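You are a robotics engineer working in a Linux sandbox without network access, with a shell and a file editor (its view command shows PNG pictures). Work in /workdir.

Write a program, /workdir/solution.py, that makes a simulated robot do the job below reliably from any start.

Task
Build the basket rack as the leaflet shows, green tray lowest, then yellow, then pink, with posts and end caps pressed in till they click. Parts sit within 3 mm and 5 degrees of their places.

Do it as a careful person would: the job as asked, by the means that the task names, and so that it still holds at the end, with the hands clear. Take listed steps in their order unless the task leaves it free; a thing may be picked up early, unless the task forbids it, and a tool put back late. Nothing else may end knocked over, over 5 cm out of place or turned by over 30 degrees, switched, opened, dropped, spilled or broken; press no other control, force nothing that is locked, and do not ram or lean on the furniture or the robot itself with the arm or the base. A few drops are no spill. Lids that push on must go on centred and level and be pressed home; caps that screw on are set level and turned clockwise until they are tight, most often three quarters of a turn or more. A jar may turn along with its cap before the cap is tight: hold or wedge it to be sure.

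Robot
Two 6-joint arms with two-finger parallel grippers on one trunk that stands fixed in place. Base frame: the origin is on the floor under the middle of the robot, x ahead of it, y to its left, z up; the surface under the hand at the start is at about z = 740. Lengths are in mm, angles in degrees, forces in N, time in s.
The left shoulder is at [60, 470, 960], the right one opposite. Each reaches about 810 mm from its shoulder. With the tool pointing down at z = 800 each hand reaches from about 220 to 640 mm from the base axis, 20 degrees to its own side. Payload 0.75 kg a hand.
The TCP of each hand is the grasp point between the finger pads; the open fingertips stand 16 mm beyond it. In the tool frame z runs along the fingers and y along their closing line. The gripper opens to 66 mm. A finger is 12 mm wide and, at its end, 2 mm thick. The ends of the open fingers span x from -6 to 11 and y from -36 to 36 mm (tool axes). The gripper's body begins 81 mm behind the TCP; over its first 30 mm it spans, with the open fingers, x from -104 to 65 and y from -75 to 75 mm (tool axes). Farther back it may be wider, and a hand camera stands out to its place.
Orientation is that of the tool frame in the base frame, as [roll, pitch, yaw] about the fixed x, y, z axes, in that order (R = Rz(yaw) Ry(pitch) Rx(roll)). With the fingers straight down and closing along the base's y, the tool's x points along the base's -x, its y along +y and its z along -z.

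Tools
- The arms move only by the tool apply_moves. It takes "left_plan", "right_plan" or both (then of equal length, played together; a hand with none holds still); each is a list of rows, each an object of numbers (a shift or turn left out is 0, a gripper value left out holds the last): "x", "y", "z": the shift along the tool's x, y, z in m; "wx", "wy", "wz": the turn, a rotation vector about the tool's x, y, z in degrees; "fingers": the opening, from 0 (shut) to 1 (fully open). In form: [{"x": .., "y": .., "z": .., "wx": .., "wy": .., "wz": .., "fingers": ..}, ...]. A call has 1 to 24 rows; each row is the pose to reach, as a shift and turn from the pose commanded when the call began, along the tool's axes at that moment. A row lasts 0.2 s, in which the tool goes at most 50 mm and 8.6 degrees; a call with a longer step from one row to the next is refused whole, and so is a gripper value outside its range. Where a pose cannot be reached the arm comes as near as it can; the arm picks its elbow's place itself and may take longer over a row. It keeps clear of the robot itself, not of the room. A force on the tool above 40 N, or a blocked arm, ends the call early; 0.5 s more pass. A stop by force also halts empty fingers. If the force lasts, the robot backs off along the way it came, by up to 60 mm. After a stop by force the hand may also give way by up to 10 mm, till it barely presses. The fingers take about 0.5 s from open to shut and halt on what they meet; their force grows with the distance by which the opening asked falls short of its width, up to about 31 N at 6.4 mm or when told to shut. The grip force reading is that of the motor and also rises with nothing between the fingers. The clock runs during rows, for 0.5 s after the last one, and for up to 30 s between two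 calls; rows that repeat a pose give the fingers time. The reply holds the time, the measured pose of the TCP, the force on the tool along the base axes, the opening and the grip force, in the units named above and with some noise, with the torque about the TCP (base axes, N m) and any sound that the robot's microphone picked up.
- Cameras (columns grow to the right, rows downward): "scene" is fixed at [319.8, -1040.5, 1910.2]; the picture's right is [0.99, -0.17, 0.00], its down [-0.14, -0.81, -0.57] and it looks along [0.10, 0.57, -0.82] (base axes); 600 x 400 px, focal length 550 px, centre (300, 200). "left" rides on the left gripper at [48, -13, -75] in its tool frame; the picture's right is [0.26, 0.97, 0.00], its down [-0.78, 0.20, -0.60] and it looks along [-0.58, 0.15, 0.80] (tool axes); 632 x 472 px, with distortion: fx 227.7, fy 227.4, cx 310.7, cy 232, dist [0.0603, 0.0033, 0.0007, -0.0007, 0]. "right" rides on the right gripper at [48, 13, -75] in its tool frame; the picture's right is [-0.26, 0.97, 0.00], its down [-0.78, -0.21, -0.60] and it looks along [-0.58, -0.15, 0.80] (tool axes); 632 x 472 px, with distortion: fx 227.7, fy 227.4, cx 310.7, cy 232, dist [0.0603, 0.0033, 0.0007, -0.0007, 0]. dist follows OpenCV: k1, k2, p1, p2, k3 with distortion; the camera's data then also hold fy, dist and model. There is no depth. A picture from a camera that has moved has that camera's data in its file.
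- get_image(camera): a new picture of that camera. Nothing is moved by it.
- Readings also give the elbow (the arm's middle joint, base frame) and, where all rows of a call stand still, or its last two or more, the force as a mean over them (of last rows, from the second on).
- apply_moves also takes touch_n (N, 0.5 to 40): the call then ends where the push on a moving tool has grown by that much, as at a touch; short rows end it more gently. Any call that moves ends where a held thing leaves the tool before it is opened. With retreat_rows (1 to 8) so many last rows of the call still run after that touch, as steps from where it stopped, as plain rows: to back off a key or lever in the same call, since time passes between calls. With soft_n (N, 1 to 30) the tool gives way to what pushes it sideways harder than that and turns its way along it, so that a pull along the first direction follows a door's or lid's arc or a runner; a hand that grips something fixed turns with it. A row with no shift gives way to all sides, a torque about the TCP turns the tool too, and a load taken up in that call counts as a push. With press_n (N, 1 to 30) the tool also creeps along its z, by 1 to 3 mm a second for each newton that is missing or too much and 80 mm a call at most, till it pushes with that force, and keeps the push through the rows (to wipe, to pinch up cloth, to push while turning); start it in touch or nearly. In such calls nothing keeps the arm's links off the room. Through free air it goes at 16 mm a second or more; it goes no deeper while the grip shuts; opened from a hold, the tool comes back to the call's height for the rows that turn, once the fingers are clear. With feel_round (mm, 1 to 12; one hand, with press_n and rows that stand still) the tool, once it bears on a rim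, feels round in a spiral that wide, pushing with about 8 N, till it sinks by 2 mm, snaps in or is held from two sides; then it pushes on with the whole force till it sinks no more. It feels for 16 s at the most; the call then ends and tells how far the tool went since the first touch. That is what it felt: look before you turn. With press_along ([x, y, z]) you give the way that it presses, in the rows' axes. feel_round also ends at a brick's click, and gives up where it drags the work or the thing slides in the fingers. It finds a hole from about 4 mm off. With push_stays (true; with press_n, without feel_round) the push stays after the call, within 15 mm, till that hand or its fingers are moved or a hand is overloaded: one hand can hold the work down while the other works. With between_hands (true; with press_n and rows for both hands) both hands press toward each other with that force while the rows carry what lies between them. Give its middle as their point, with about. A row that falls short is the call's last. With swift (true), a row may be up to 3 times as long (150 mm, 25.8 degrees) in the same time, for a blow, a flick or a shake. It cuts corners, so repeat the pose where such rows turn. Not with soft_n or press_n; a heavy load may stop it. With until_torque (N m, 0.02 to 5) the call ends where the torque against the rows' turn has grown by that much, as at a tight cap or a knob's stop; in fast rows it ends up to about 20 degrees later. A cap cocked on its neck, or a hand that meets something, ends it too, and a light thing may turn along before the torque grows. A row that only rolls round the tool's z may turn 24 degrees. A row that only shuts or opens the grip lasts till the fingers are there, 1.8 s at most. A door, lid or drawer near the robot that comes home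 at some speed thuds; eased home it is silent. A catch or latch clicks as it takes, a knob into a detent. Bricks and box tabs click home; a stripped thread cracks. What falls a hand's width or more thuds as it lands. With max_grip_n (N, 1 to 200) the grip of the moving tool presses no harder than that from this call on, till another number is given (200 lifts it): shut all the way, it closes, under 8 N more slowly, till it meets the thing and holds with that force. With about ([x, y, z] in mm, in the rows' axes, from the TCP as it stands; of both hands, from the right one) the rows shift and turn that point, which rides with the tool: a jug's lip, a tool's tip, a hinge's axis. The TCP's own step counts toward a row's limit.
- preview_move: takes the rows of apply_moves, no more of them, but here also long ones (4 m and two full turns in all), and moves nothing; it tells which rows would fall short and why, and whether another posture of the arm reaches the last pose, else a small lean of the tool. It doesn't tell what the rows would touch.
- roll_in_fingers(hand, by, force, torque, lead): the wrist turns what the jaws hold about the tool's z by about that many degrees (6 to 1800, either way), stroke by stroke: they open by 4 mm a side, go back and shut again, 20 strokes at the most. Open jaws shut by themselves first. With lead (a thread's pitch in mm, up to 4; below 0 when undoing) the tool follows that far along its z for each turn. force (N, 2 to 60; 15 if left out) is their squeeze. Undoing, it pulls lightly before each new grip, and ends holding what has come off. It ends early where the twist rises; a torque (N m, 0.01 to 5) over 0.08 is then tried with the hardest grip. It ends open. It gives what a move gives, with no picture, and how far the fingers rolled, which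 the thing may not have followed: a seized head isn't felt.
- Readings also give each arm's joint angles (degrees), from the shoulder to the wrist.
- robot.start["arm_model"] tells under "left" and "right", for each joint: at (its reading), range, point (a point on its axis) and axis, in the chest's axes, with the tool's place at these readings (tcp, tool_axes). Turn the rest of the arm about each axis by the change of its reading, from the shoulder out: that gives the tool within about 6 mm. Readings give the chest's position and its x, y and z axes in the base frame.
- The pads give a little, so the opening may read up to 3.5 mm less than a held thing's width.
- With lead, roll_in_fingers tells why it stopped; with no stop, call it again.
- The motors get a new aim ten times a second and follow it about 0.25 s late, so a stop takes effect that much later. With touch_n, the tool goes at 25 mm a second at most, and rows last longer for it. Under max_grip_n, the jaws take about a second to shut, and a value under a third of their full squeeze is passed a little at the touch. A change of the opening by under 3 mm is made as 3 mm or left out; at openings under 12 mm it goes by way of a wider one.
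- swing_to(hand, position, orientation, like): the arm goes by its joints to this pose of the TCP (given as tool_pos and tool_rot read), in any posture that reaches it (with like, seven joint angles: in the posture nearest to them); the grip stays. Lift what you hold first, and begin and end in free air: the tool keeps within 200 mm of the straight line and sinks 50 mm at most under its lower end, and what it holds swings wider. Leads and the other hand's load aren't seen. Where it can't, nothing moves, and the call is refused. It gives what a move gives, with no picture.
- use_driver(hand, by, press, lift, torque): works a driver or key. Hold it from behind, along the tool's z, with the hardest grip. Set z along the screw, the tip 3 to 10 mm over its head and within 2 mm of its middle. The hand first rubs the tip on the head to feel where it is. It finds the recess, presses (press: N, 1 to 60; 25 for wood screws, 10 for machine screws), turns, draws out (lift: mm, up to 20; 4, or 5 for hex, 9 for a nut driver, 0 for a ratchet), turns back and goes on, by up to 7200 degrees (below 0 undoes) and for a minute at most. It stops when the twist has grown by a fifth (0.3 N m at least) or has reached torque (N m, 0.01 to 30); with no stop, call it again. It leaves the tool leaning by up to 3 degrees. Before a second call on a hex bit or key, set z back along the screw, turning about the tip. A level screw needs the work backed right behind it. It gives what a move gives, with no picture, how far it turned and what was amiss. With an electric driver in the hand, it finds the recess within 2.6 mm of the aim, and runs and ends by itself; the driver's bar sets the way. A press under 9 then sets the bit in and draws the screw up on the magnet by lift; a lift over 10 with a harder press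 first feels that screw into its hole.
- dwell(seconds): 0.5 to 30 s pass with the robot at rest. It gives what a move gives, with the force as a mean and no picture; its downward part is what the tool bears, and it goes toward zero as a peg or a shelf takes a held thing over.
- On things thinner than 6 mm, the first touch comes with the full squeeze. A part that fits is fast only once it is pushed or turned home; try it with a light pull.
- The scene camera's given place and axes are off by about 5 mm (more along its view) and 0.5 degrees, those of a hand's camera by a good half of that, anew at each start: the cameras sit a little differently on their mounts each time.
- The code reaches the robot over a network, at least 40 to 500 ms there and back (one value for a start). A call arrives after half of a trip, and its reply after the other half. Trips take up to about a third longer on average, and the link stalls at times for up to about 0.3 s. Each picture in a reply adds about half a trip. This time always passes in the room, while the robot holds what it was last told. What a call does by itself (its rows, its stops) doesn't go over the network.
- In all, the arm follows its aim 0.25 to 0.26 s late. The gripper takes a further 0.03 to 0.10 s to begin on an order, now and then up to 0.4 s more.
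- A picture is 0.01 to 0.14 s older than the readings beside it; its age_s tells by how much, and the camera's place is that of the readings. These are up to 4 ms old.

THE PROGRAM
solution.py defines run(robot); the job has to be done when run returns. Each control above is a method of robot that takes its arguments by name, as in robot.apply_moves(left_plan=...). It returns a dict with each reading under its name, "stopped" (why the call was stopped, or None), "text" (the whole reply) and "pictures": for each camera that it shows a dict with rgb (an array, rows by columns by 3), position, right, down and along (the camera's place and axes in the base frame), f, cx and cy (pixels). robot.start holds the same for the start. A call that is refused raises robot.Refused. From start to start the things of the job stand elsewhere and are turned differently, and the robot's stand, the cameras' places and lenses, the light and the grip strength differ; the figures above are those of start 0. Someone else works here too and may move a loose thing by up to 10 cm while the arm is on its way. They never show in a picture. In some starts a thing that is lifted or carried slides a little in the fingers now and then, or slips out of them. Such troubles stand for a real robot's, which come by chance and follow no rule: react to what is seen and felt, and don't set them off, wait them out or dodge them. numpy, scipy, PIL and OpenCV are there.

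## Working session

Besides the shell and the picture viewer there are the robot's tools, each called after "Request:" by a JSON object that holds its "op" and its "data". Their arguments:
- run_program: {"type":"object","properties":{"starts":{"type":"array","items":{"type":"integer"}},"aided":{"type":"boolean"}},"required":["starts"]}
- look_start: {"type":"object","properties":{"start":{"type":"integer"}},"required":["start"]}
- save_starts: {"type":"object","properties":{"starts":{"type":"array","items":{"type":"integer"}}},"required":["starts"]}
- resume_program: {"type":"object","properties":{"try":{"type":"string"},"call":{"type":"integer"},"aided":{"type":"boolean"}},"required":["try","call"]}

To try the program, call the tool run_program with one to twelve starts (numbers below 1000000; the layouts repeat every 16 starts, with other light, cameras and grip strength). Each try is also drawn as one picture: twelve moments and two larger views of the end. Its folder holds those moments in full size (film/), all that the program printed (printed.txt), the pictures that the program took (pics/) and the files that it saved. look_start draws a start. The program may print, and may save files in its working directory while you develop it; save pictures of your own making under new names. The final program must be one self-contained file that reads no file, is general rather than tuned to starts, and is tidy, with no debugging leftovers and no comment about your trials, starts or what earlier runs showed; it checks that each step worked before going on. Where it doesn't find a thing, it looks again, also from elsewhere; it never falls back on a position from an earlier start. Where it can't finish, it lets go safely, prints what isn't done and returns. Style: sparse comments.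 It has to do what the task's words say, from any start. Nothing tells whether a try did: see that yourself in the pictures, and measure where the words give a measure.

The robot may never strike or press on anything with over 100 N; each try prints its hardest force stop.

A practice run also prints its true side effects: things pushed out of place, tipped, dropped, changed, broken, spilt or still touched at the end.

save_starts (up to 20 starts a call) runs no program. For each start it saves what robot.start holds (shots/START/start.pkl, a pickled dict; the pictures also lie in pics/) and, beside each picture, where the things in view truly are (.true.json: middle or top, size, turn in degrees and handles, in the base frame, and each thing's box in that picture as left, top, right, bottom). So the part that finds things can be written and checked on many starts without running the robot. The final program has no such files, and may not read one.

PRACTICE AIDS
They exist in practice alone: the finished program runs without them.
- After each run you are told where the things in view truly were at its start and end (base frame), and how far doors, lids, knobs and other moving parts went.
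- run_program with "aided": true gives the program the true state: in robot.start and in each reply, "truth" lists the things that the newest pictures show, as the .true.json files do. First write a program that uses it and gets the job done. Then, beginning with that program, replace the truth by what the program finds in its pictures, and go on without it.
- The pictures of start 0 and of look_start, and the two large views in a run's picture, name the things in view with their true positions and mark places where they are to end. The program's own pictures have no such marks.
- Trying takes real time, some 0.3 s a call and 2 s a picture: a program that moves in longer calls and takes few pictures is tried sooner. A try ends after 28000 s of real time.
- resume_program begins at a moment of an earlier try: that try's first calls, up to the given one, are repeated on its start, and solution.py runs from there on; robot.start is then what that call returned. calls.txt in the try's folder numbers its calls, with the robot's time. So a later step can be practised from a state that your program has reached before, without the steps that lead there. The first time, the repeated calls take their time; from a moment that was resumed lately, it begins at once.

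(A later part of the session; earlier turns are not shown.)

```bash
cd /workdir && wc -l dev/*.py && cat dev/job.py
```

```text
    34 dev/all.py
    37 dev/base.py
    27 dev/c1.py
    27 dev/cal0.py
    20 dev/caldata.py
   147 dev/core.py
   107 dev/core_old.py
   127 dev/core_old2.py
    77 dev/dbg.py
    11 dev/e1.py
    12 dev/e10.py
     7 dev/e11.py
    20 dev/e12.py
    15 dev/e2.py
    12 dev/e3.py
    18 dev/e4.py
    38 dev/e5.py
    22 dev/e6.py
    54 dev/e7.py
    29 dev/e8.py
    43 dev/e9.py
     5 dev/ed.py
  2718 dev/final.py
  2652 dev/final_034.py
  2718 dev/final_038.py
   109 dev/find.py
    13 dev/fitlag.py
  1265 dev/good_024.py
  1398 dev/good_030.py
  1425 dev/good_033.py
    90 dev/grid.py
   440 dev/job.py
   328 dev/job_old.py
    21 dev/kin.py
    52 dev/lib0.py
    22 dev/mkworld.py
    17 dev/mont.py
     8 dev/mv.py
    15 dev/off.py
   207 dev/plan.py
    15 dev/pv.py
    25 dev/replay.py
    54 dev/rev.py
    13 dev/s1.py
    17 dev/s2.py
     6 dev/t1.py
    27 dev/t2.py
    20 dev/t3.py
    14 dev/t4.py
    40 dev/t5.py
    25 dev/t6.py
    18 dev/t7.py
   164 dev/tidy.py
    19 dev/u1.py
    26 dev/u2.py
     7 dev/u3.py
    48 dev/vis.py
   246 dev/world.py
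    68 dev/x1.py
    32 dev/x2.py
 15271 total
'# The job'
'# Survey poses: x, y, z, bearing, lean, roll.'
TOUR={'right':[(420,-620,950,0,-22,0),(420,-470,950,10,-22,0),(500,-400,930,-25,-8,0),(410,-310,940,0,-22,0),(390,-170,930,20,-18,0),(490,-230,930,45,0,0),
               (530,-170,930,5,28,0),(540,-270,930,85,30,0),(560,-200,930,45,40,150),(530,-40,930,50,40,150),(480,0,930,55,20,0)],
      'left':[(410,260,950,0,-22,0),(380,120,930,-15,-18,0),(490,190,930,15,-3,0),(540,250,930,-85,30,0),(490,30,930,-45,15,0),
              (560,160,930,-45,40,-150),(470,-60,920,-55,38,-150),(420,0,920,-45,18,0)]}
class Job(World):
    """Carries out the moves. busy is the arm at work, held its part, carried its tray, focus the place to look at after a fault."""
    def __init__(s,robot):
        s.bot=Bot(robot); super().__init__([s.bot.arm['right'],s.bot.arm['left']])
        s.busy=s.arms[0]; s.held=s.carried=s.focus=s.intent=None; s.dice=np.random.default_rng(0); s.parked=set(); s.lost=0; s.strayed=set(); s.retry=False; s.rest=None
    def other(s,arm): return s.arms[arm is s.arms[0]]
    def other_solids(s,arm): return arm_solids(s.other(arm),s.other(arm).q)
    def load(s,arm):
        if s.held and arm is s.busy: return skin_of(s.held.kind,s.held.o,s.held.a)
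    def travel(s,arm,q,w=None):
        way=route(arm,s.room(extra=s.other_solids(arm)),arm.q,q,max(w or 0,arm.width),s.load(arm))
        if not way: raise Fault('no clear way')
        s.parked.discard(arm); arm.follow(way,w and min(1,w/66),False)
    def park(s,arm):
        if arm not in s.parked:
            s.travel(arm,ik(arm.h,[300,SH[arm.h][1]*1.1,1050],DOWN)); s.parked.add(arm)
    def go(s,arm,q,w=None):
        s.park(s.other(arm))
        if not s.held: s.busy=arm
        s.travel(arm,q,w)

    def survey(s):
        views=[]
        for arm in s.arms:
            own=[]
            for pose in TOUR[arm.h]:
                s.go(arm,ik(arm.h,np.array(pose[:3],float),toolR(*pose[3:]))); own.append(arm.look())
            arm.wood=wood_tone(own); views+=own
            for v in own: v.kinds=kinds(v,arm.wood)
        s.study(views)
    def study(s,views):
        """Calibrates the arms on the trays and maps the table."""
        trays=np.array([rough_tray(views,c)[1] for c in COLOURS])
        for sure,margin in ((40,4),(8,1.5)):
            seen=[(v,k,find_grid(v,COLOURS[k],*flat(t),sure)) for v in views for k,t in enumerate(trays) if np.hypot(*(v.p[:2]-t[:2]))<420]
            seen=[(v,k,g['R'].T@(v.p-g['p']),g['R'].T@v.R) for v,k,g in seen if g and g['n']>45 and g['margin']>margin]
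            trays=s.bot.calibrate(seen,trays)
            for v in views: s.bot.arm[v.hand].place(v)
        note('cal',trays.ravel())
        s.trays={c:flat(t) for c,t in zip(COLOURS,trays)}; s.edges,s.leaflet,s.holders=furniture(views)
        s.strayed={c for k,c in enumerate(COLOURS) if not any(sighting[1]==k for sighting in seen)}; s.update_parts(views); s.focus=s.trays['green'][0]
    def update_parts(s,views,centre=None):
        """Brings the loose parts up to date, on the whole table or round a centre."""
        near,right,left=s.edges; free=(MAPX>near)&(MAPY>right)&(MAPY<left)&(MAPX<900); cells=np.stack([MAPX,MAPY],-1)
        if s.leaflet is not None: u,w=local(s.leaflet,MAPX,MAPY); free&=(u<-10)|(abs(w)>300)
        away=np.zeros(free.shape) if centre is None else np.hypot(MAPX-centre[0],MAPY-centre[1])
        free&=away<240; seen=lambda z:cv2.erode((top_map(views,z+11,['white'])[1]>.15).astype(np.uint8),np.ones((15,15),np.uint8))>0
        standing=[] if centre is None else s.check_sockets(views); floors=[]; upright=np.ones(free.shape,bool) if s.leaflet is None else (u<-130)|(abs(w)>300)
        for v in views:
            for part in s.fitted()+standing: v.hide(part.shape,part.o,UP)
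        for n,(p,R) in enumerate(s.trays[c] for c in COLOURS):
            gap=rect_gap(plan_of(p,R),cells,(128,76)); inside=gap==0; free&=~inside; upright&=gap>20
            if n>=s.top and centre is not None: floors.append((p[2]+GRID_Z,inside&(away<240)))
        cell=lambda p:tuple(np.clip((p.c[:2]-cells[0,0])//2,0,np.array(free.shape)-1).astype(int))
        for z,area in [(TABLE,free)]+floors:
            area=area&seen(z)
            if not area.any(): continue
            sure=area&(away<170); found=[p for p in find_parts(views,area,upright,z,centre is not None) if sure[cell(p)]]
            s.loose=found+[p for p in s.loose if not sure[cell(p)] and all(np.linalg.norm(p.c-f.c)>15 for f in found)]
        s.loose+=standing; note('parts',sum(p.kind=='post' for p in s.loose),sum(p.kind=='cap' for p in s.loose))
    def check_sockets(s,views):
        """The parts that stand loose in the rack's open sockets."""
        out=[]
        for k in s.vacant():
            H=s.socket(k); part=s.lodger(k); s.loose=[p for p in s.loose if p is not part]
            if len(seen_in(views,H))>1:
                part=max((Part(s.kind,H-UP*d,UP).refit(views,(1.5,1.5,2),4,floor=H[2]+1) for d in (2,6)),key=lambda p:p.good)
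                x,y,z=part.o+part.a*(part.long-8); pale=top_map(views,z,['pale'],np.array([[x]]),np.array([[y]]))[0].item(); note('  socket',k,round(part.good,2),round(pale,2))
                if part.good<.45 or pale<.5: continue
            if part and s.bot.snaps>len(s.seated): s.seated.add((s.top,k))
            elif part: out.append(part)
        return out
    def vantages(s,arm,c,far=(220,),leans=(0,15,30),skip=()):
        """Costs and postures from which the arm's camera sees a point past the fingers and their load."""
        room=s.room(); sight=s.room(skip); home=bearing(c-SH[arm.h]); load=s.load(arm); out=[]
        for turn in (0,-25,25,-50,50):
            for lean in leans:
                for side in (0,) if load is None else (-.55,.55):
                    for dist in far:
                        R=toolR(home+turn,lean); d=R@unit([-.1,side,1]); q=arm.solve(c-d*dist-R@MOUNT[arm.h][0],R)
                        if q is None or (room.posture(arm,q,66 if load is None else 21,load)<[15,TABLE+105]).any(): continue
                        if sight.gap(c-d*np.arange(60,dist,15)[:,None])>3: out.append((strain(q)+abs(turn)/100+abs(q[5])/150+abs(dist-far[0])/200+ramp(lean,30,55),q))
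        return sorted(out,key=lambda t:t[0])
    def look(s,arm):
        v=arm.look()
        if s.held and arm is s.busy: s.check_held(arm,v); p,R=v.tool; v.hide(s.held.shape,p+R@s.held.o,R@s.held.a)
        return v
    def look_round(s,c,n=3):
        """Pictures of a place from a few well-spread points."""
        arms=[s.busy] if s.held else s.arms; views=[]; c=np.array(c,float)
        options=[(cost+(arm is not s.busy)+.5*s.dice.random(),arm,q) for arm in arms for cost,q in s.vantages(arm,c,(220,300,160),(0,15,30,42,52))]
        while options and len(views)<n:
            crowd=lambda arm,q:sum(3*ramp(np.linalg.norm(fk(arm.h,q)[0]-v.tool[0]),140,0) for v in views)
            _,arm,q=options.pop(int(np.argmin([cost+crowd(arm,q) for cost,arm,q in options])))
            s.go(arm,q,None if s.held else 66); views.append(s.look(arm))
        return views
    def see_tray(s,v,colour,pose=None,sure=4,pivot=(0,0,0)):
        for part in s.fitted():
            if part.o[2]>s.trays[COLOURS[s.top]][0][2]: v.hide(part.shape,part.o,UP)
        n=COLOURS.index(colour); p,R=pose or s.trays[colour]; g=find_grid(v,colour,p,R,sure,pivot,TABLE+n*TIER if n<=s.top and not pose else None)
        if not g: note('  grid',colour,None); return None
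        shift=np.linalg.norm(g['p']-p+(g['R']-R)@pivot); note('  grid',colour[0],g['n'],round(g['margin']),round(g['cost']),round(shift,1))
        as_expected=g['n']>24 and shift<5 and g['margin']>1 and g['cost']<18
        if as_expected or trusted(g) and shift<2.5*sure: return g['p'],g['R']
    def confirm_tray(s,v,colour,sure=4):
        pose=s.see_tray(v,colour,sure=sure)
        if not pose: s.strayed.add(colour); raise Fault(f'the {colour} tray is not where it was')
        s.place_tray(colour,*pose)
    def update_trays(s,views):
        """Brings the trays in view up to date; the next one to go on the rack may be at any height."""
        for n,colour in list(enumerate(COLOURS))[s.top:]:
            heights=[TABLE+n*TIER*(n==s.top)]
            if n==s.top+1: heights=TABLE+np.arange(0,n*TIER+30,27.5)
            old=bearing(s.trays[colour][1][:,0]); found=[]
            for (score,t),z in sorted(((rough_tray(views,colour,z),z) for z in heights),key=lambda t:-t[0][0])[:3]:
                if score>.2 and not found:
                    t[2]=old+(t[2]-old+90)%180-90; found=[g for g in (find_grid(v,colour,*flat(t,z),30) for v in views) if trusted(g)]
            if found: g=max(found,key=lambda g:g['n']); s.place_tray(colour,g['p'],g['R']); s.strayed.discard(colour); note('  tray',colour,g['p'],to_rpy(g['R']))
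        s.check_stacked()
    def check_stacked(s):
        if s.top<2 and not s.vacant():
            p,R=s.trays[COLOURS[s.top+1]]; below=flat(s.rack,TABLE+(s.top+1)*TIER); e=(p+FEET@R.T)[:,None]-(below[0]+FEET@below[1].T)
            s.top+=bool((np.abs(e)<[7,7,4.5]).all(2).any(1).all())
    def rescan(s,c):
        rims=[p[2]+44 for p,R in s.trays.values() if rect_gap(plan_of(p,R),c)<25]; c=np.r_[c[:2],max([TABLE]+rims)]
        views=s.look_round(c); note('rescan',np.array(c),len(views))
        if views: s.update_trays(views); s.update_parts(views,c)
    def search_table(s,everywhere=False):
        """Looks from place to place for as long as a tray or a part is missing."""
        near,right,left=s.edges
        spots=[np.array([near+x,y,TABLE]) for x in (100,290,470) for y in np.linspace(right+120,left-120,5)]
        p,R=flat(s.rack); ring=[(-185,0),(185,0),(-85,135),(85,135),(-85,-135),(85,-135),(0,0)]
        spots=[c for c in spots if rect_gap(s.rack,c)>70]+[p+R@[u,v,0] for u,v in ring]
        beside=[s.trays[colour][0]+Rz(t)[:,0]*100 for colour in s.strayed for t in (180,60,300,120,240,0)]
        for c in beside+sorted(spots,key=lambda c:np.hypot(*(c-s.focus)[:2])):
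            if everywhere or s.strayed or s.lacking()>s.lost: s.rescan(c)
        s.lost=s.lacking()
    def lacking(s):
        known=[p.kind for p in s.loose+[s.held] if p]+['cap' if n==2 else 'post' for n,_ in s.seated]
        return max(0,8-known.count('post'))+max(0,4-known.count('cap'))

    def recheck(s,part,views):
        """Measures a loose part anew and tells whether it still lies about as planned."""
        fit=part.refit(views,(3,3,1.5),3,(12,8,5,3,2))
        if part.kind=='post' and abs(part.a[2])<.7:
            fit=fit.settle(views,trust=.1)
            if fit.good<.7: fit=max(fit,part.settle(views,True,.1),key=lambda p:p.good)
        if part.kind=='cap' and len(views)>1 and (fit.good<.72 or fit.a[2]<.9): fit=fit.tumble(views,.08)
        note('  part',fit.c-part.c,round(fit.good,2),'turned'*bool(fit.a@part.a<0))
        needed=.4 if part.kind=='post' else .58 if len(views)>1 else .3
        if min(fit.good,fit.refit(views[-1:],(1,1,1),1,(3,2)).good+.1)<needed: raise Fault('the part is not where it was')
        fit=fit.level(); same=fit.a@part.a>.97 and np.linalg.norm(fit.c-part.c)<8; part.o,part.a=fit.o,fit.a
        return same
    def take(s,arm,part,g):
        s.focus=part.c; s.intent=arm,grip_pose(part,g); s.go(arm,g['q'],g['w']); views=[arm.look()]
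        if not s.recheck(part,views): return False
        p,R=grip_pose(part,g); arm.line(way_in(g,p,R)[1],R); views.append(arm.look())
        if not s.recheck(part,views): return False
        for other in s.loose:
            if other is not part and np.linalg.norm(other.c-part.c)<90:
                fit=other.refit(views,(2,2,1),2)
                if fit.good>.45: other.o,other.a=fit.o,fit.a
        found=try_grip(arm,s.room([part]),part,g,g['variants'])
        if not found: return False
        g=found[1]; p,R=grip_pose(part,g); pre=way_in(g,p,R)[1]
        arm.servo(p+(pre-p)*.45,R,n=2,fingers=g['w']/66); e=arm.servo(p,R,step=6)
        if np.linalg.norm(e)>4.5: raise Fault('the fingers did not reach the part')
        arm.grip(0); note('  grip',e,arm.width,round(g['gap'],1))
        if not 16<arm.width<24: raise Fault('the grip missed')
        s.held=held_as(part,g); s.loose.remove(part)
        arm.line(arm.pose()[0]+UP*45,R,step=10,free=False)
        return True
    def check_held(s,arm,v):
        """Measures how the held part sits in the fingers."""
        h=s.held; cams=[(v,*arm.eye())]; pivot=-h.o@h.a; c=h.o+pivot*h.a; side=np.cross(h.a,[0,1,0])
        if arm.width<14: raise Fault('the part has left the fingers')
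        if h.vague: return
        fit=lambda o,a:fit_round(h.shape,o,a,cams,(2,.7,2),3,pivot,bias=.15); worth=lambda f:f['good']+.5*f['ends']
        best=fit(h.o,h.a)
        if worth(best)<(1.15 if h.kind=='post' else .9):
            note('  held poor',round(best['good'],2),round(best['ends'],2))
            starts=[(c+h.a*d+side*e-rv([0,t,0])@h.a*pivot,rv([0,t,0])@h.a) for d in (0,-5,5,-11,11) for e in (0,-4,4) for t in (0,-10,10)]
            best=max([best]+[fit(*t) for t in starts],key=lambda f:worth(f)-.05*(f is not best))
            if h.kind=='post':
                back=max((fit(best['o']+best['a']*(h.long+d),-best['a']) for d in (0,7,-7)),key=worth)
                if worth(back)>worth(best)+.15: best=back
        note('  held',best['o']-h.o,round(np.degrees(np.linalg.norm(best['a']-h.a)),1),round(best['good'],2),round(best['ends'],2))
        h.good=best['good']*(best['a']@h.a>.9)
        if h.kind=='cap':
            '# A poor outline says little about the distance from the camera.'
            sight=unit(h.c-arm.eye()[0]); best['o']-=sight*((best['o']-h.o)@sight)*ramp(best['good'],.9,.65)
        if best['good']>.3: h.o,h.a=best['o'],best['a']
    def find_socket(s,v,H):
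        """Whether the socket's place is in view, and its middle if its rim was found."""
        f=fit_round(RING,H,UP,[(v,v.p,v.R)],(2,2,.4),.01,reach=(6,4,3,2)); note('  ring',f['o']-H,round(f['good'],2),f['n'])
< truncated lines 263-265 >
..., harder and harder, till a snap is heard."""
        q0=arm.qc; p0=arm.pose()[0]; snaps=s.bot.snaps
        with suppress(Fault):
            for force in range(4,most+1,4):
                arm.lean([-UP*force]*2,q0)
                if s.bot.snaps>snaps or np.linalg.norm(arm.pose()[0]-p0)>sink: break
            note('  press',force,arm.pose()[0]-p0,arm.force); arm.lean([-UP*f for f in (force/2+2,4,4)],q0)
    def rub(s,arm):
        """Stirs a held part on its socket's rim, so that its chamfer can draw it in."""
        side=3 if s.held.kind=='cap' else 1.5
        arm.lean([-UP*3]+[Rz(t)[:,0]*side-UP*6 for t in range(0,720,60)]+[-UP*6,-UP*2],arm.qc)
    def seat(s,arm,sockets):
        """Takes the held part to one of the sockets and presses it home."""
        colour=COLOURS[s.top]; plan=s.plan_socket(arm,s.held,sockets,s.room())[1]
        if not plan: return s.lay(arm,s.other(arm))
        centre=s.trays[colour][0]+UP*GRID_Z; s.focus=centre
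        options=s.vantages(arm,centre,(200,250),(0,15,30,42))
        if options: s.go(arm,min(options,key=lambda t:t[0]+np.abs(t[1]-plan[2]).sum()/100)[1])
        v=s.look(arm)
        if options: s.confirm_tray(v,colour)
        plan=s.plan_socket(arm,s.held,sockets,s.room())[1]
        if not plan or s.held.good<.58: return s.lay(arm,s.other(arm))
        k,R,q=plan; s.intent=arm,(s.socket(k)-R@s.held.o,R); s.go(arm,q); snaps=s.bot.snaps; H=s.insert(arm,k,R)
        if s.bot.snaps==snaps: s.press(arm,28,5)
        p,R=arm.pose(); s.held=None; arm.grip(32); arm.line(p-R[:,2]*38+UP*8,R,step=10,free=False)
        for _ in range(3):
            if s.bot.snaps==snaps: s.press_home(arm,s.standing(arm,H),R)
        if s.bot.snaps==snaps: s.loose.append(s.standing(arm,H)); raise Fault('the part does not click')
        s.seated.add((s.top,k))
    def insert(s,arm,k,R0):
        """Lowers the held part into a socket, trying round about if it misses; returns the socket's place."""
        colour=COLOURS[s.top]; held=s.held; H=s.socket(k); snaps=s.bot.snaps; back=-unit(R0[:,2]*[1,1,0]+1e-9)
        def aim(dz,off=0):
            R=rv(np.degrees(np.cross(R0@held.a,UP)))@R0; return H+UP*dz+off-R@held.o,R
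        def error(): p,R=arm.pose(); return p+R@held.o-H
        def measure():
            nonlocal H
            v=s.look(arm); pose=s.see_tray(v,colour)
            if held.good<.45: raise Fault('the part has shifted in the fingers')
            if pose: s.place_tray(colour,*pose)
            shown,ring=s.find_socket(v,s.socket(k))
            if shown and not pose and ring is None: raise Fault('the socket is not where it was')
            H=s.socket(k) if ring is None else ring
            return shown or pose
        arm.line(*aim(30)); arm.line(*aim(13),step=8); measure()
        for n,off in enumerate([0,back]+[2.3*Rz(t)@back for t in (0,180,60,240,300,120)]):
            arm.line(*aim(5,off),step=6)
            if not measure() and n>1: break
            arm.servo(*aim(4,off),tol=np.array([.9,.9,2]),n=3)
            note('  at',error()); arm.path([aim(dz,off) for dz in (1,-.5,-1.5,-2.5,-5.5)],step=1.5,free=False); note('  in',error(),arm.force)
            if -2.8<=error()[2]<2.5: s.rub(arm); note('  rub',error(),arm.force)
            if error()[2]<-2.8 or s.bot.snaps>snaps: return H
            arm.line(*aim(6),step=4,free=False)
        raise Fault('the part does not enter the socket')
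    def standing(s,arm,H):
        v=arm.look(); shape=Part(s.kind,H,UP).shape
        f=fit_round(shape,H-UP*6,UP,[(v,v.p,v.R)],(.7,.7,1.5),3,floor=H[2]+1); note('  stands',f['o']-H,np.degrees(f['a'][:2]),round(f['good'],2))
        if f['good']<.3: raise Fault('the part has left its socket')
        return Part(s.kind,f['o'],f['a'])
    def press_home(s,arm,part,R):
        """Presses a part that stands in its socket on its top, with shut fingers."""
        corner=TIPS[(TIPS@R[2]).argmin()]; depth=5 if part.kind=='post' else 0; back=arm.pose()[0]
        p=part.o+part.a*part.long+unit(R[:,2]*[1,1,0])*depth*.5-R@corner; above=np.r_[back[:2],p[2]+14]
        arm.line(above,R); arm.grip(0); arm.servo(p+UP*8,R,tol=1,n=3); arm.servo(p+UP*2,R,n=2,step=4); arm.line(p-UP*(depth+1.5),R,step=2,free=False)
        note('  touch',arm.pose()[0]-p,arm.force); s.press(arm,32,8); arm.line(p+UP*14,R,step=6,free=False); arm.line(above,R); arm.grip(32); arm.line(back,R)
    def fetch(s,arm,part,g,k):
        if s.take(arm,part,g): s.seat(arm,[k])
    def relay(s,arm,part,g,taker):
        if s.take(arm,part,g): s.lay(arm,taker)
    def push(s,arm,way,R,shift=0):
        arm.servo(way[1]+shift,R,n=2); arm.servo(way[2]+shift,R,step=6,n=2); arm.line(way[3],R,step=6,free=False); arm.line(way[4],R,step=10)
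    def nudge(s,arm,part,way,R):
        s.focus=part.c; arm.mishaps.append((way[2],R)); s.go(arm,arm.solve(way[0],R),0)
        if s.recheck(part,[arm.look()]): s.push(arm,way,R,part.c-s.focus); s.rescan(part.c+(way[3]-way[2])*.8)
    def shove(s,arm,colour,way,R):
        p,axes=s.trays[colour]; s.focus=p; s.intent=arm,(way[2],R); s.go(arm,arm.solve(way[0],R),0); s.push(arm,way,R)
        s.focus=p+(way[3]-way[2])*.9; s.place_tray(colour,s.focus,axes); s.rescan(s.focus)
    def lay(s,arm,taker):
        s.look(arm); plan=next(filter(None,(s.plan_lay(arm,s.held,to)[1] for to in (taker,arm,None))),None)
        if not plan: raise Fault('no place to lay the part')
        p,R,part=plan; s.focus=part.c; s.intent=arm,(p,R); s.go(arm,arm.solve(p+UP*60,R)); s.look(arm)
        R=rv(np.degrees(np.cross(R@s.held.a,part.a)))@R; p=part.o-R@s.held.o; p[2]=max(p[2]+.3,TABLE+1.5-(jaws(21)@R[2]).min())
        arm.line(p+UP*10,R); arm.servo(p,R,step=4,n=2); s.held=None; s.loose.append(part); arm.grip(32); arm.line(p+UP*60,R,step=10)
        s.recheck(part,[arm.look()])

    def take_tray(s,colour,arm,grip,goal):
        """Drags or carries a tray to a place on the table, or stacks it on the rack."""
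        stacking=goal[0][2]>TABLE+50; eye=None; s.intent=arm,grip.tool(*s.trays[colour])
        if stacking:
            eye=s.watch(arm,colour,grip,goal); turn=Rz(180*(goal[1][:,0]@s.trays[COLOURS[s.top]][1][:,0]<0)); p,R=s.trays[COLOURS[s.top]]
            goal=flat(plan_of(p,R@turn),p[2]+TIER+32)
        s.focus=s.trays[colour][0]; way,R=rim_way(grip,s.trays[colour]); s.busy=arm
        (s.travel if stacking else s.go)(arm,arm.solve(way[3],R),grip.w)
        for k in (2,1):
            s.confirm_tray(arm.look(),colour)
            way,R=rim_way(grip,s.trays[colour]); arm.servo(way[k],R,tol=1.5,n=2)
        arm.servo(way[0],R,tol=1,step=7,n=3); arm.grip(0); note('  rim',arm.width,arm.force)
        if not 3<arm.width<(19 if grip.drag else 15): raise Fault('the grip missed the rim')
        s.rest=s.trays[colour]; s.carried=colour,grip,arm.bias
        if grip.drag: arm.follow(s.plan_haul(arm,colour,grip,s.rest,goal),free=False)
        elif stacking: s.carry(arm,colour,grip,goal); s.lower_on_posts(arm,eye,colour,grip,turn)
        else: s.carry(arm,colour,grip,(goal[0]+UP*20,goal[1])); s.set_down(arm,grip,goal)
        s.let_go(arm)
        s.confirm_tray((eye or arm).look(),colour,15 if grip.drag else 6); note('  put',s.trays[colour][0],to_rpy(s.trays[colour][1]))
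        if stacking:
            s.check_stacked()
            if COLOURS[s.top]!=colour: raise Fault('the tray does not sit on the posts')
    def set_down(s,arm,grip,goal):
        arm.line(*grip.tool(goal[0]+UP*8,goal[1]),step=6); arm.line(*grip.tool(*goal),step=4,free=False)
    def put_back(s,arm):
        """Takes the tray back to where it lay, as high as may be, since its far end may hang low."""
        colour,grip,_=s.carried; p,R=grip.tray(*arm.pose()); now=flat(plan_of(p,R),p[2])
        lifts=(120,80,45,10) if np.hypot(*(p-s.rest[0])[:2])>25 else (4,)
        arm.follow(s.plan_haul(arm,colour,grip,now,(s.rest[0]+UP*20,s.rest[1]),lifts),free=False); s.set_down(arm,grip,s.rest)
    def let_go(s,arm):
        colour,grip,arm.bias=s.carried; pose=grip.tray(*arm.pose()); s.carried=None
        if arm.width<3 and not grip.drag and s.tray_gap(s.rack,plan_of(*pose))>0: pose=flat(plan_of(*pose))
        s.place_tray(colour,*pose); s.focus=pose[0]
        arm.grip(grip.w); p,R=arm.pose(); arm.line(p-R[:,2]*48,R,step=8); arm.line(p-R[:,2]*48+UP*35,R)
    def plan_haul(s,arm,colour,grip,*course):
        Q=haul(arm,s.room([colour],extra=s.other_solids(arm)),grip,*course)[1]
        if Q is None: raise Fault('no clear way for the tray')
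        return [arm.exact(*arm.nominal(q),q,2) for q in Q[1:]]
    def check_carried(s,arm,colour,grip):
        v=arm.look(); p,R=grip.tray(*v.tool); c=p+R@grip.pivot
        for droop in (0,8,16,24):
            Rd=R@rv([0,-droop*np.sign(grip.pivot[0]),0]); pose=s.see_tray(v,colour,(c-Rd@grip.pivot,Rd),4,grip.pivot)
            if pose: note('  carried',to_rv(R.T@pose[1])); return grip.adjust(v.tool,pose)
        raise Fault('the tray is not in the hand')
    def carry(s,arm,colour,grip,goal):
        """Takes the gripped tray to the goal in stages, checking each time how it sits in the fingers."""
        arm.gain=.6; s.rest=flat(plan_of(*s.rest),s.rest[0][2]); p,R=grip.tool(*s.rest); arm.line(p+UP*30,R,step=6); s.check_carried(arm,colour,grip)
        Q=s.plan_haul(arm,colour,grip,(s.rest[0]+UP*30,s.rest[1]),goal)
        for stage in np.array_split(Q,len(Q)//7+1): arm.follow(stage); s.check_carried(arm,colour,grip)
    def watch(s,arm,colour,grip,goal):
        """Sets the other hand where its camera sees the rack's top and the tray that is to come."""
        eye=s.other(arm); top=COLOURS[s.top]; s.focus=s.trays[top][0]
        Q=haul(arm,s.room([colour]),grip,s.trays[colour],goal)[1]; c=goal[0]-UP*75; skin=grip.skin()
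        aside=lambda room:all(room.posture(arm,q,12,skin)[0]>=20 for q in Q[::-2])
        options=[q for _,q in s.vantages(eye,c,(300,340,380,420),(42,50,58),[colour]) if aside(Room(arm_solids(eye,q)))]
        if not options: eye=arm; options=[q for _,q in s.vantages(arm,c,(220,300),skip=[colour])]
        if not options: raise Fault('no place to see the rack from')
        s.go(eye,options[0],66); s.confirm_tray(eye.look(),top)
        return eye
    def leg_errors(s,pose,turn):
        p,R=s.trays[COLOURS[s.top]]
        return pose[0]+FEET@pose[1].T-p-(FEET+UP*TIER)@(R@turn).T
    def lower_on_posts(s,arm,eye,colour,grip,turn):
        """The far legs go in first: that end rides on the posts under its own weight till it drops in."""
        top=COLOURS[s.top]; end=-np.sign(grip.pivot[0]); far=FEET[:,0]*end>0
        def measure(hanging):
            v=eye.look(); p,R=arm.pose(); below=s.see_tray(v,top)
            pose=s.see_tray(v,colour,grip.tray(p,R),7) or s.see_tray(arm.look(),colour,grip.tray(p,R),6,grip.pivot)
            if not pose: raise Fault('the tray is not in the hand')
            if below: s.place_tray(top,*below)
            if hanging: grip.adjust((p,R),pose)
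            note('  legs',s.leg_errors(pose,turn)[~far].mean(0),s.leg_errors(pose,turn)[far].mean(0),arm.force); return s.leg_errors(pose,turn)
        def aim(near,away,off=(0,0,0)):
            p,R=s.trays[top]
            return grip.tool(p+R[:,2]*(TIER+(near+away)/2)+off,R@turn@Ry(end*np.degrees((near-away)/252)))
        def stir(near,away,r): return [aim(near,away,Rz(t)[:,0]*r) for t in range(0,720,60)]+[aim(near,away)]
        measure(True)
        for _ in range(5):
            arm.line(*aim(24,20),step=6); measure(True); arm.servo(*aim(20,15),n=3,step=6); measure(True)
            arm.line(*aim(16,1),step=2,free=False)
            for r in (0,1.5,2.5):
                if r: arm.path(stir(16,1,r),step=3,free=False)
                if measure(False)[far,2].max()<7: break
            else: continue
            arm.path([aim(z,0) for z in (13,11,10,9,6)],step=2,free=False)
            for r in (0,1.5,2.5):
                if r: arm.path(stir(7,0,r)+[aim(6,0)],step=3,free=False)
                if measure(False)[:,2].max()<8.7: break
            else: continue
            arm.line(*aim(-1,-1),step=2,free=False)
            if measure(False)[:,2].max()<5: return
        raise Fault('the legs do not enter the posts')

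    def back_off(s):
        """After a fault: frees the hand, unless it still holds a post or cap, and raises it."""
        arm=s.busy
        if s.intent: s.intent[0].mishaps.append(s.intent[1]); s.intent=None
        if s.held and arm.width<14: s.held=None; s.focus=np.r_[arm.pose()[0][:2],TABLE]
        if s.carried:
            s.strayed.add(s.carried[0])
            if arm.width>3 and not s.carried[1].drag:
                with suppress(Fault): s.put_back(arm)
            return s.let_go(arm)
        if not s.held: arm.grip(max(arm.width,30))
        p,R=arm.pose()
        for step in (UP*45,UP*30-R[:,2]*25,-R[:,2]*30):
            if arm.solve(p+step,R) is not None: return arm.line(p+step,R,step=10)
    def step(s):
        """Makes one move, or tells that there is none."""
        s.search_table(); s.retry=s.held is not None and not s.retry
        if s.held:
            if s.retry and s.held.kind==s.kind and not s.misplaced(): s.seat(s.busy,[k for k in s.far_first() if not s.lodger(k)])
            else: s.lay(s.busy,s.busy)
            return True
        move=not s.strayed and s.next_move()
        if move: getattr(s,move[0])(*move[1:])
        return bool(move)
    def build(s):
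        troubled=searched=False
        for _ in range(70):
            try:
                if troubled:
                    troubled=False; s.back_off()
                    if s.focus is not None: s.rescan(s.focus)
                if s.focus is None: s.survey()
                if len(s.seated)==12: return
                if s.step(): searched=False
                elif searched: return
                else: searched=True; s.search_table(True)
            except (Fault,ValueError) as fault: print(f'Trouble: {fault}'); troubled=True
    def finish(s):
        """Puts down whatever a hand still holds and takes both hands clear."""
        for _ in range(3):
            with suppress(Fault):
                if s.held or s.carried: s.back_off()
                if s.held: s.lay(s.busy,None)
        for arm in s.arms:
            with suppress(Fault): s.park(arm)
    def undone(s):
        left=[]
        for n,colour in enumerate(COLOURS):
            missing=sum((n,k) not in s.seated for k in range(4))
            if n>s.top: left.append(f'the {colour} tray is not on the rack')
            if missing: left.append(f'the {colour} tray lacks {missing} of its '+('end caps' if n==2 else 'posts'))
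        if s.bot.snaps<len(s.seated): left.append('a part that had clicked has come loose again')
        return left
def run(robot):
    job=Job(robot)
    try: job.build()
    finally:
        job.finish(); left=job.undone()
        print('Not done: '+'; '.join(left)+'.' if left else 'The rack is built: all posts and end caps have clicked.')
```

```bash
cd /workdir && ls runs/039_start48/pics | grep png | tr '\n' ' '; cat dev/mont.py; sed -n 260,268p dev/job.py
```

```text
000_left.png 000_right.png 000_scene.png 004_right.png 006_right.png 008_right.png 011_right.png 013_right.png 015_right.png 018_right.png 020_right.png 024_right.png 026_right.png 029_right.png 033_left.png 035_left.png 037_left.png 040_left.png 042_left.png 045_left.png 047_left.png 050_left.png 053_left.png 056_left.png 067_left.png 071_right.png 074_right.png 081_right.png 085_right.png 090_right.png 093_right.png 095_right.png 106_right.png 110_left.png 112_left.png 120_left.png 125_left.png 127_left.png 141_right.png 143_right.png 151_right.png 157_right.png 159_right.png 175_left.png 177_left.png 183_left.png 188_left.png 190_left.png 197_left.png 209_left.png 214_left.png 216_left.png 219_right.png 222_right.png 224_right.png 229_right.png 235_right.png 237_right.png 250_right.png 252_right.png 257_right.png 261_right.png 263_right.png 270_right.png 276_right.png 284_right.png 295_right.png 297_left.png 300_left.png 308_left.png 310_left.png 312_left.png 314_left.png 317_left.png 318_right.png 320_right.png 324_right.png 326_right.png 328_right.png 330_right.png 332_right.png 334_right.png 337_right.png 341_right.png 344_left.png 346_left.png 354_left.png 358_left.png 360_left.png 373_right.png 375_right.png 384_right.png 388_right.png 390_right.png 397_right.png 410_right.png 414_right.png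 416_right.png 420_left.png 425_right.png 427_right.png 435_right.png 439_right.png 441_right.png 453_right.png 456_left.png 460_right.png 462_right.png 464_right.png 466_right.png 469_left.png 471_left.png 473_left.png 475_left.png 479_right.png 481_right.png 483_right.png 486_left.png 489_right.png 491_right.png 493_right.png 497_left.png 501_right.png 505_left.png 507_left.png 509_left.png 511_left.png 513_left.png 517_right.png 519_right.png 521_right.png 524_left.png 526_left.png 530_right.png 533_right.png 535_right.png 537_right.png 541_left.png 543_left.png 545_left.png 548_right.png 550_right.png 552_right.png 554_right.png 556_right.png 558_right.png 560_right.png 562_right.png 564_right.png 567_right.png 569_right.png 571_right.png import sys
from PIL import Image, ImageDraw
def mont(files,out,cols=3,scale=1.0,rot=True,crop=None):
    ims=[]
    for f in files:
        im=Image.open(f).convert('RGB') if isinstance(f,str) else Image.fromarray(f)
        if crop: im=im.crop(crop)
        if rot and (not isinstance(f,str) or 'scene' not in f): im=im.rotate(180)
        im=im.resize((int(im.width*scale),int(im.height*scale)),Image.LANCZOS)
        if isinstance(f,str): ImageDraw.Draw(im).text((3,3),f.split('/')[-1],fill=(0,255,255))
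        ims.append(im)
    w=max(i.width for i in ims);h=max(i.height for i in ims)
    M=Image.new('RGB',(w*cols,h*((len(ims)+cols-1)//cols)))
    for k,im in enumerate(ims): M.paste(im,((k%cols)*w,(k//cols)*h))
    M.save(out)
if __name__=='__main__':
    mont(sys.argv[4:],sys.argv[1],int(sys.argv[2]),float(sys.argv[3]))
        f=fit_round(shape,H-UP*6,UP,[(v,v.p,v.R)],(.7,.7,1.5),3,floor=H[2]+1); note('  stands',f['o']-H,np.degrees(f['a'][:2]),round(f['good'],2))
        if f['good']<.3: raise Fault('the part has left its socket')
        return Part(s.kind,f['o'],f['a'])
    def press_home(s,arm,part,R):
        """Presses a part that stands in its socket on its top, with shut fingers."""
        corner=TIPS[(TIPS@R[2]).argmin()]; depth=5 if part.kind=='post' else 0; back=arm.pose()[0]
        p=part.o+part.a*part.long+unit(R[:,2]*[1,1,0])*depth*.5-R@corner; above=np.r_[back[:2],p[2]+14]
        arm.line(above,R); arm.grip(0); arm.servo(p+UP*8,R,tol=1,n=3); arm.servo(p+UP*2,R,n=2,step=4); arm.line(p-UP*(depth+1.5),R,step=2,free=False)
        note('  touch',arm.pose()[0]-p,arm.force); s.press(arm,32,8); arm.line(p+UP*14,R,step=6,free=False); arm.line(above,R); arm.grip(32); arm.line(back,R)
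```

```bash
cd /workdir && wc -l runs/039_start48/calls.txt && head -12 runs/039_start48/calls.txt && grep -c get_image runs/039_start48/calls.txt; P=runs/039_start48/pics; python3 dev/mont.py v/a.png 4 0.75 $P/219_right.png $P/222_right.png $P/224_right.png $P/229_right.png $P/235_right.png $P/237_right.png $P/250_right.png $P/252_right.png $P/257_right.png $P/261_right.png $P/263_right.png $P/270_right.png $P/276_right.png $P/284_right.png $P/295_right.png $P/297_left.png
```

```text
521 runs/039_start48/calls.txt
1 4.0 s apply_moves
2 7.2 s apply_moves
3 7.3 s get_image
4 9.2 s apply_moves
5 9.3 s get_image
6 11.3 s apply_moves
7 11.4 s get_image
8 13.1 s apply_moves
9 13.2 s get_image
10 14.8 s apply_moves
11 14.9 s get_image
12 16.8 s apply_moves
149
```

View /workdir/v/a.png

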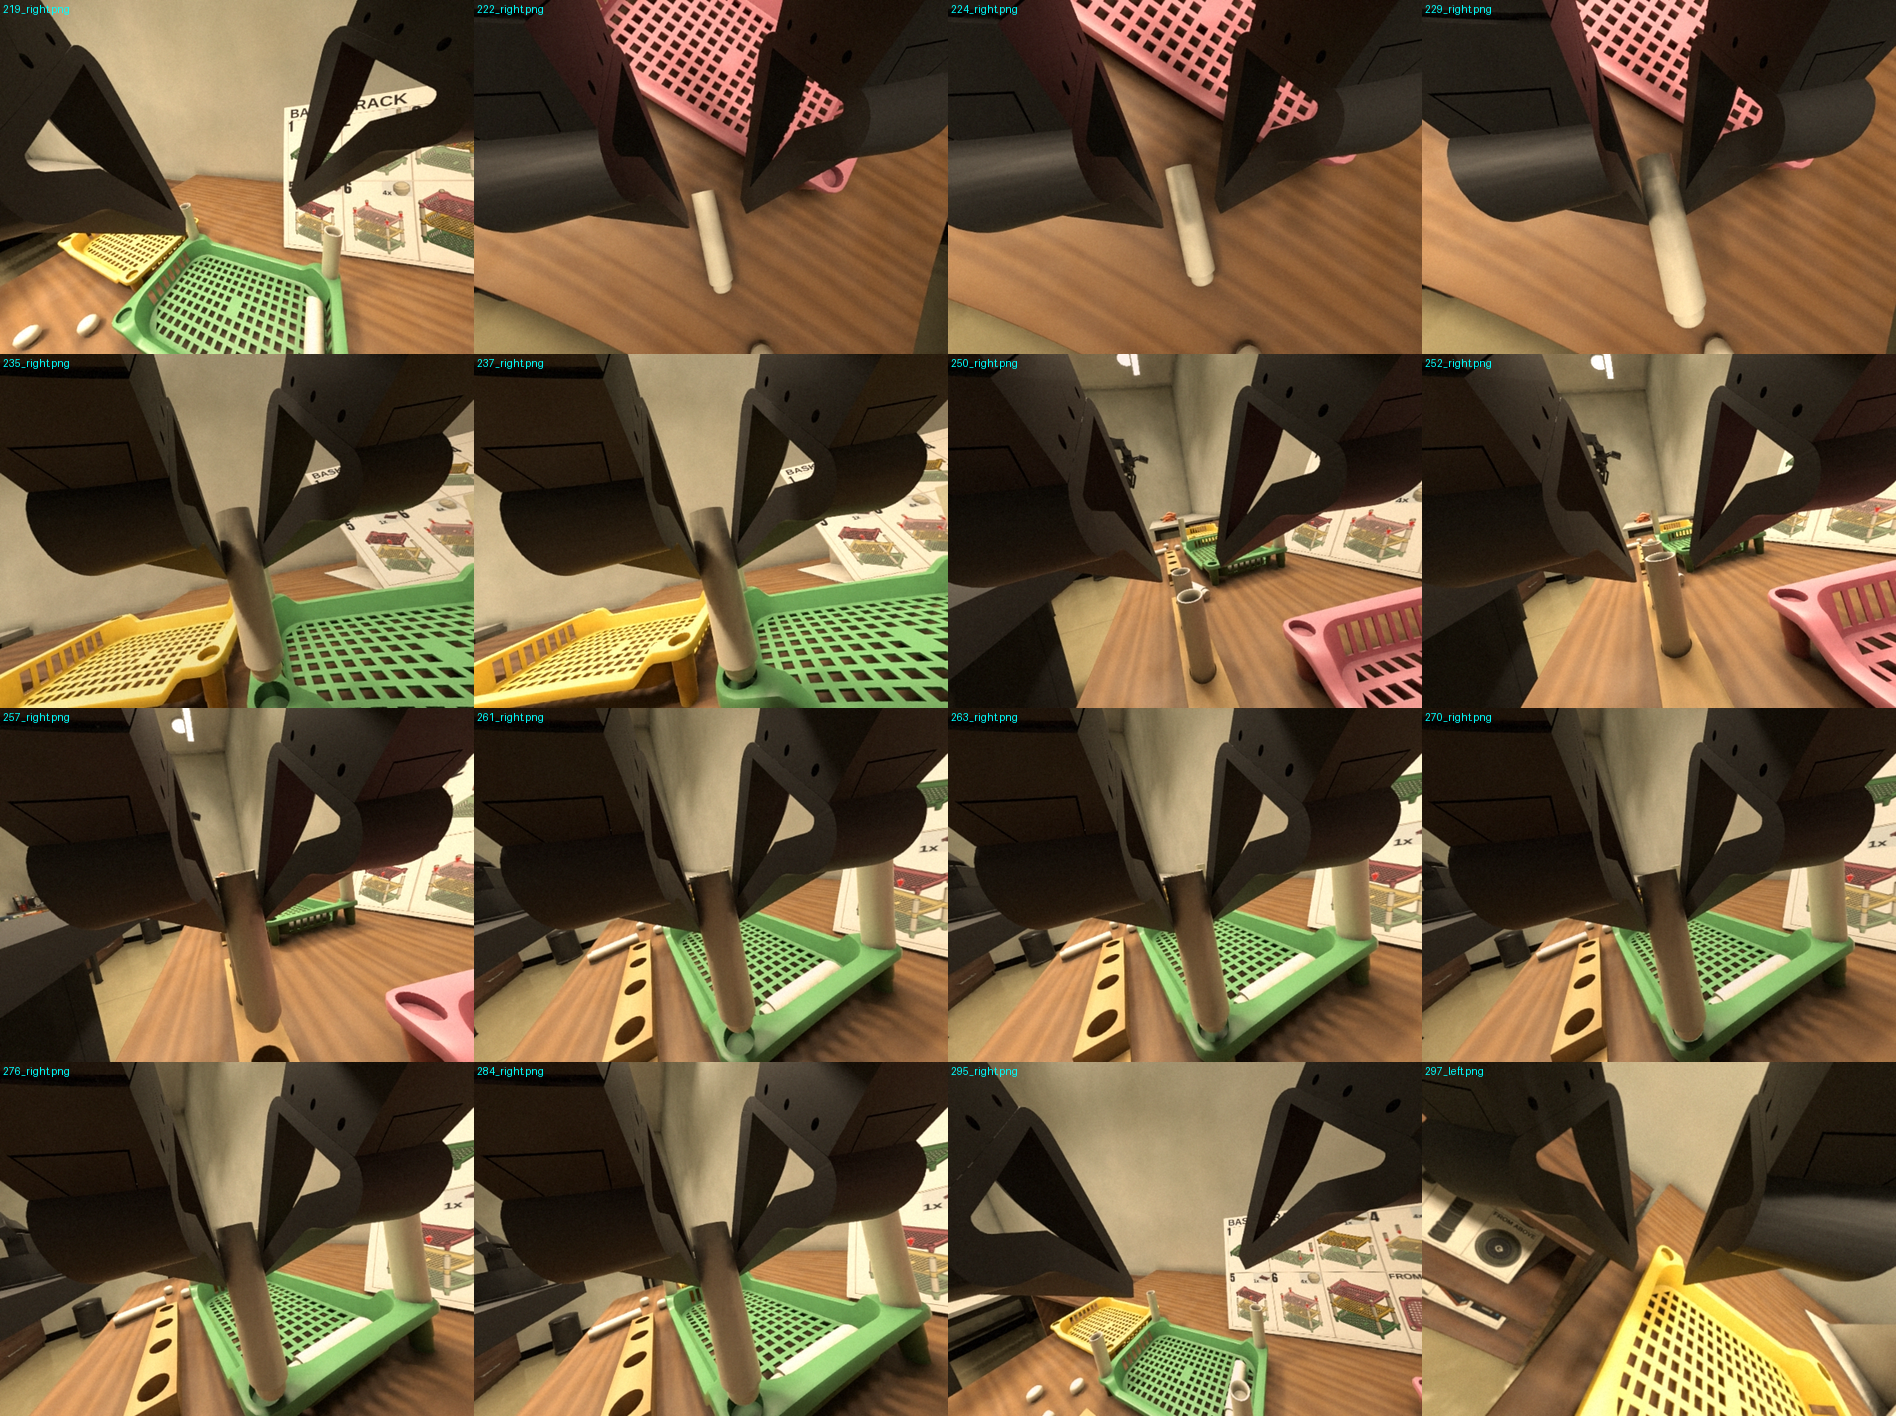

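```bash
cd /workdir && P=runs/039_start48/pics; python3 dev/mont.py v/a.png 4 0.75 $P/141_right.png $P/143_right.png $P/151_right.png $P/157_right.png $P/159_right.png $P/175_left.png $P/177_left.png $P/183_left.png $P/188_left.png $P/190_left.png $P/197_left.png $P/209_left.png $P/214_left.png $P/216_left.png $P/219_right.png $P/222_right.png; sed -n 125,215p runs/039_start48/calls.txt | tr '\n' ';'
```

```text
125 202.9 s apply_moves;126 203.1 s get_image;127 208.6 s apply_moves;128 209.6 s apply_moves;129 211.2 s apply_moves;130 212.3 s apply_moves;131 212.4 s get_image;132 213.8 s apply_moves;133 213.9 s get_image;134 215.1 s apply_moves;135 216.1 s apply_moves;136 218.7 s apply_moves;137 219.7 s apply_moves;138 220.7 s apply_moves;139 221.7 s apply_moves;140 222.7 s apply_moves;141 223.7 s apply_moves;142 224.9 s apply_moves;143 226.1 s apply_moves;144 227.9 s apply_moves;145 232.5 s apply_moves;146 237.9 s apply_moves;147 238.0 s get_image;148 239.5 s apply_moves;149 239.6 s get_image;150 240.9 s apply_moves;151 242.3 s apply_moves;152 243.3 s apply_moves;153 244.5 s apply_moves;154 246.4 s apply_moves;155 246.5 s get_image;156 248.6 s apply_moves;157 250.2 s apply_moves;158 251.6 s apply_moves;159 251.7 s get_image;160 253.0 s apply_moves;161 253.1 s get_image;162 254.2 s apply_moves;163 255.2 s apply_moves;164 258.1 s apply_moves;165 261.7 s apply_moves;166 262.9 s apply_moves;167 263.9 s apply_moves;168 264.0 s get_image;169 265.8 s apply_moves;170 266.8 s apply_moves;171 269.4 s apply_moves;172 270.4 s apply_moves;173 271.4 s apply_moves;174 272.4 s apply_moves;175 273.4 s apply_moves;176 274.6 s apply_moves;177 275.9 s apply_moves;178 277.7 s apply_moves;179 277.8 s get_image;180 279.0 s apply_moves;181 280.8 s apply_moves;182 283.3 s apply_moves;183 283.4 s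 get_image;184 285.0 s apply_moves;185 285.1 s get_image;186 290.0 s apply_moves;187 293.8 s apply_moves;188 293.9 s get_image;189 308.3 s apply_moves;190 308.4 s get_image;191 309.9 s apply_moves;192 310.0 s get_image;193 311.4 s apply_moves;194 312.8 s apply_moves;195 314.0 s apply_moves;196 315.8 s apply_moves;197 315.9 s get_image;198 321.5 s apply_moves;199 323.1 s apply_moves;200 324.7 s apply_moves;201 325.9 s apply_moves;202 326.0 s get_image;203 327.3 s apply_moves;204 327.4 s get_image;205 328.6 s apply_moves;206 329.6 s apply_moves;207 332.2 s apply_moves;208 333.2 s apply_moves;209 334.2 s apply_moves;210 335.2 s apply_moves;211 336.4 s apply_moves;212 337.6 s apply_moves;213 339.5 s apply_moves;214 352.9 s apply_moves;215 354.7 s apply_moves;
```

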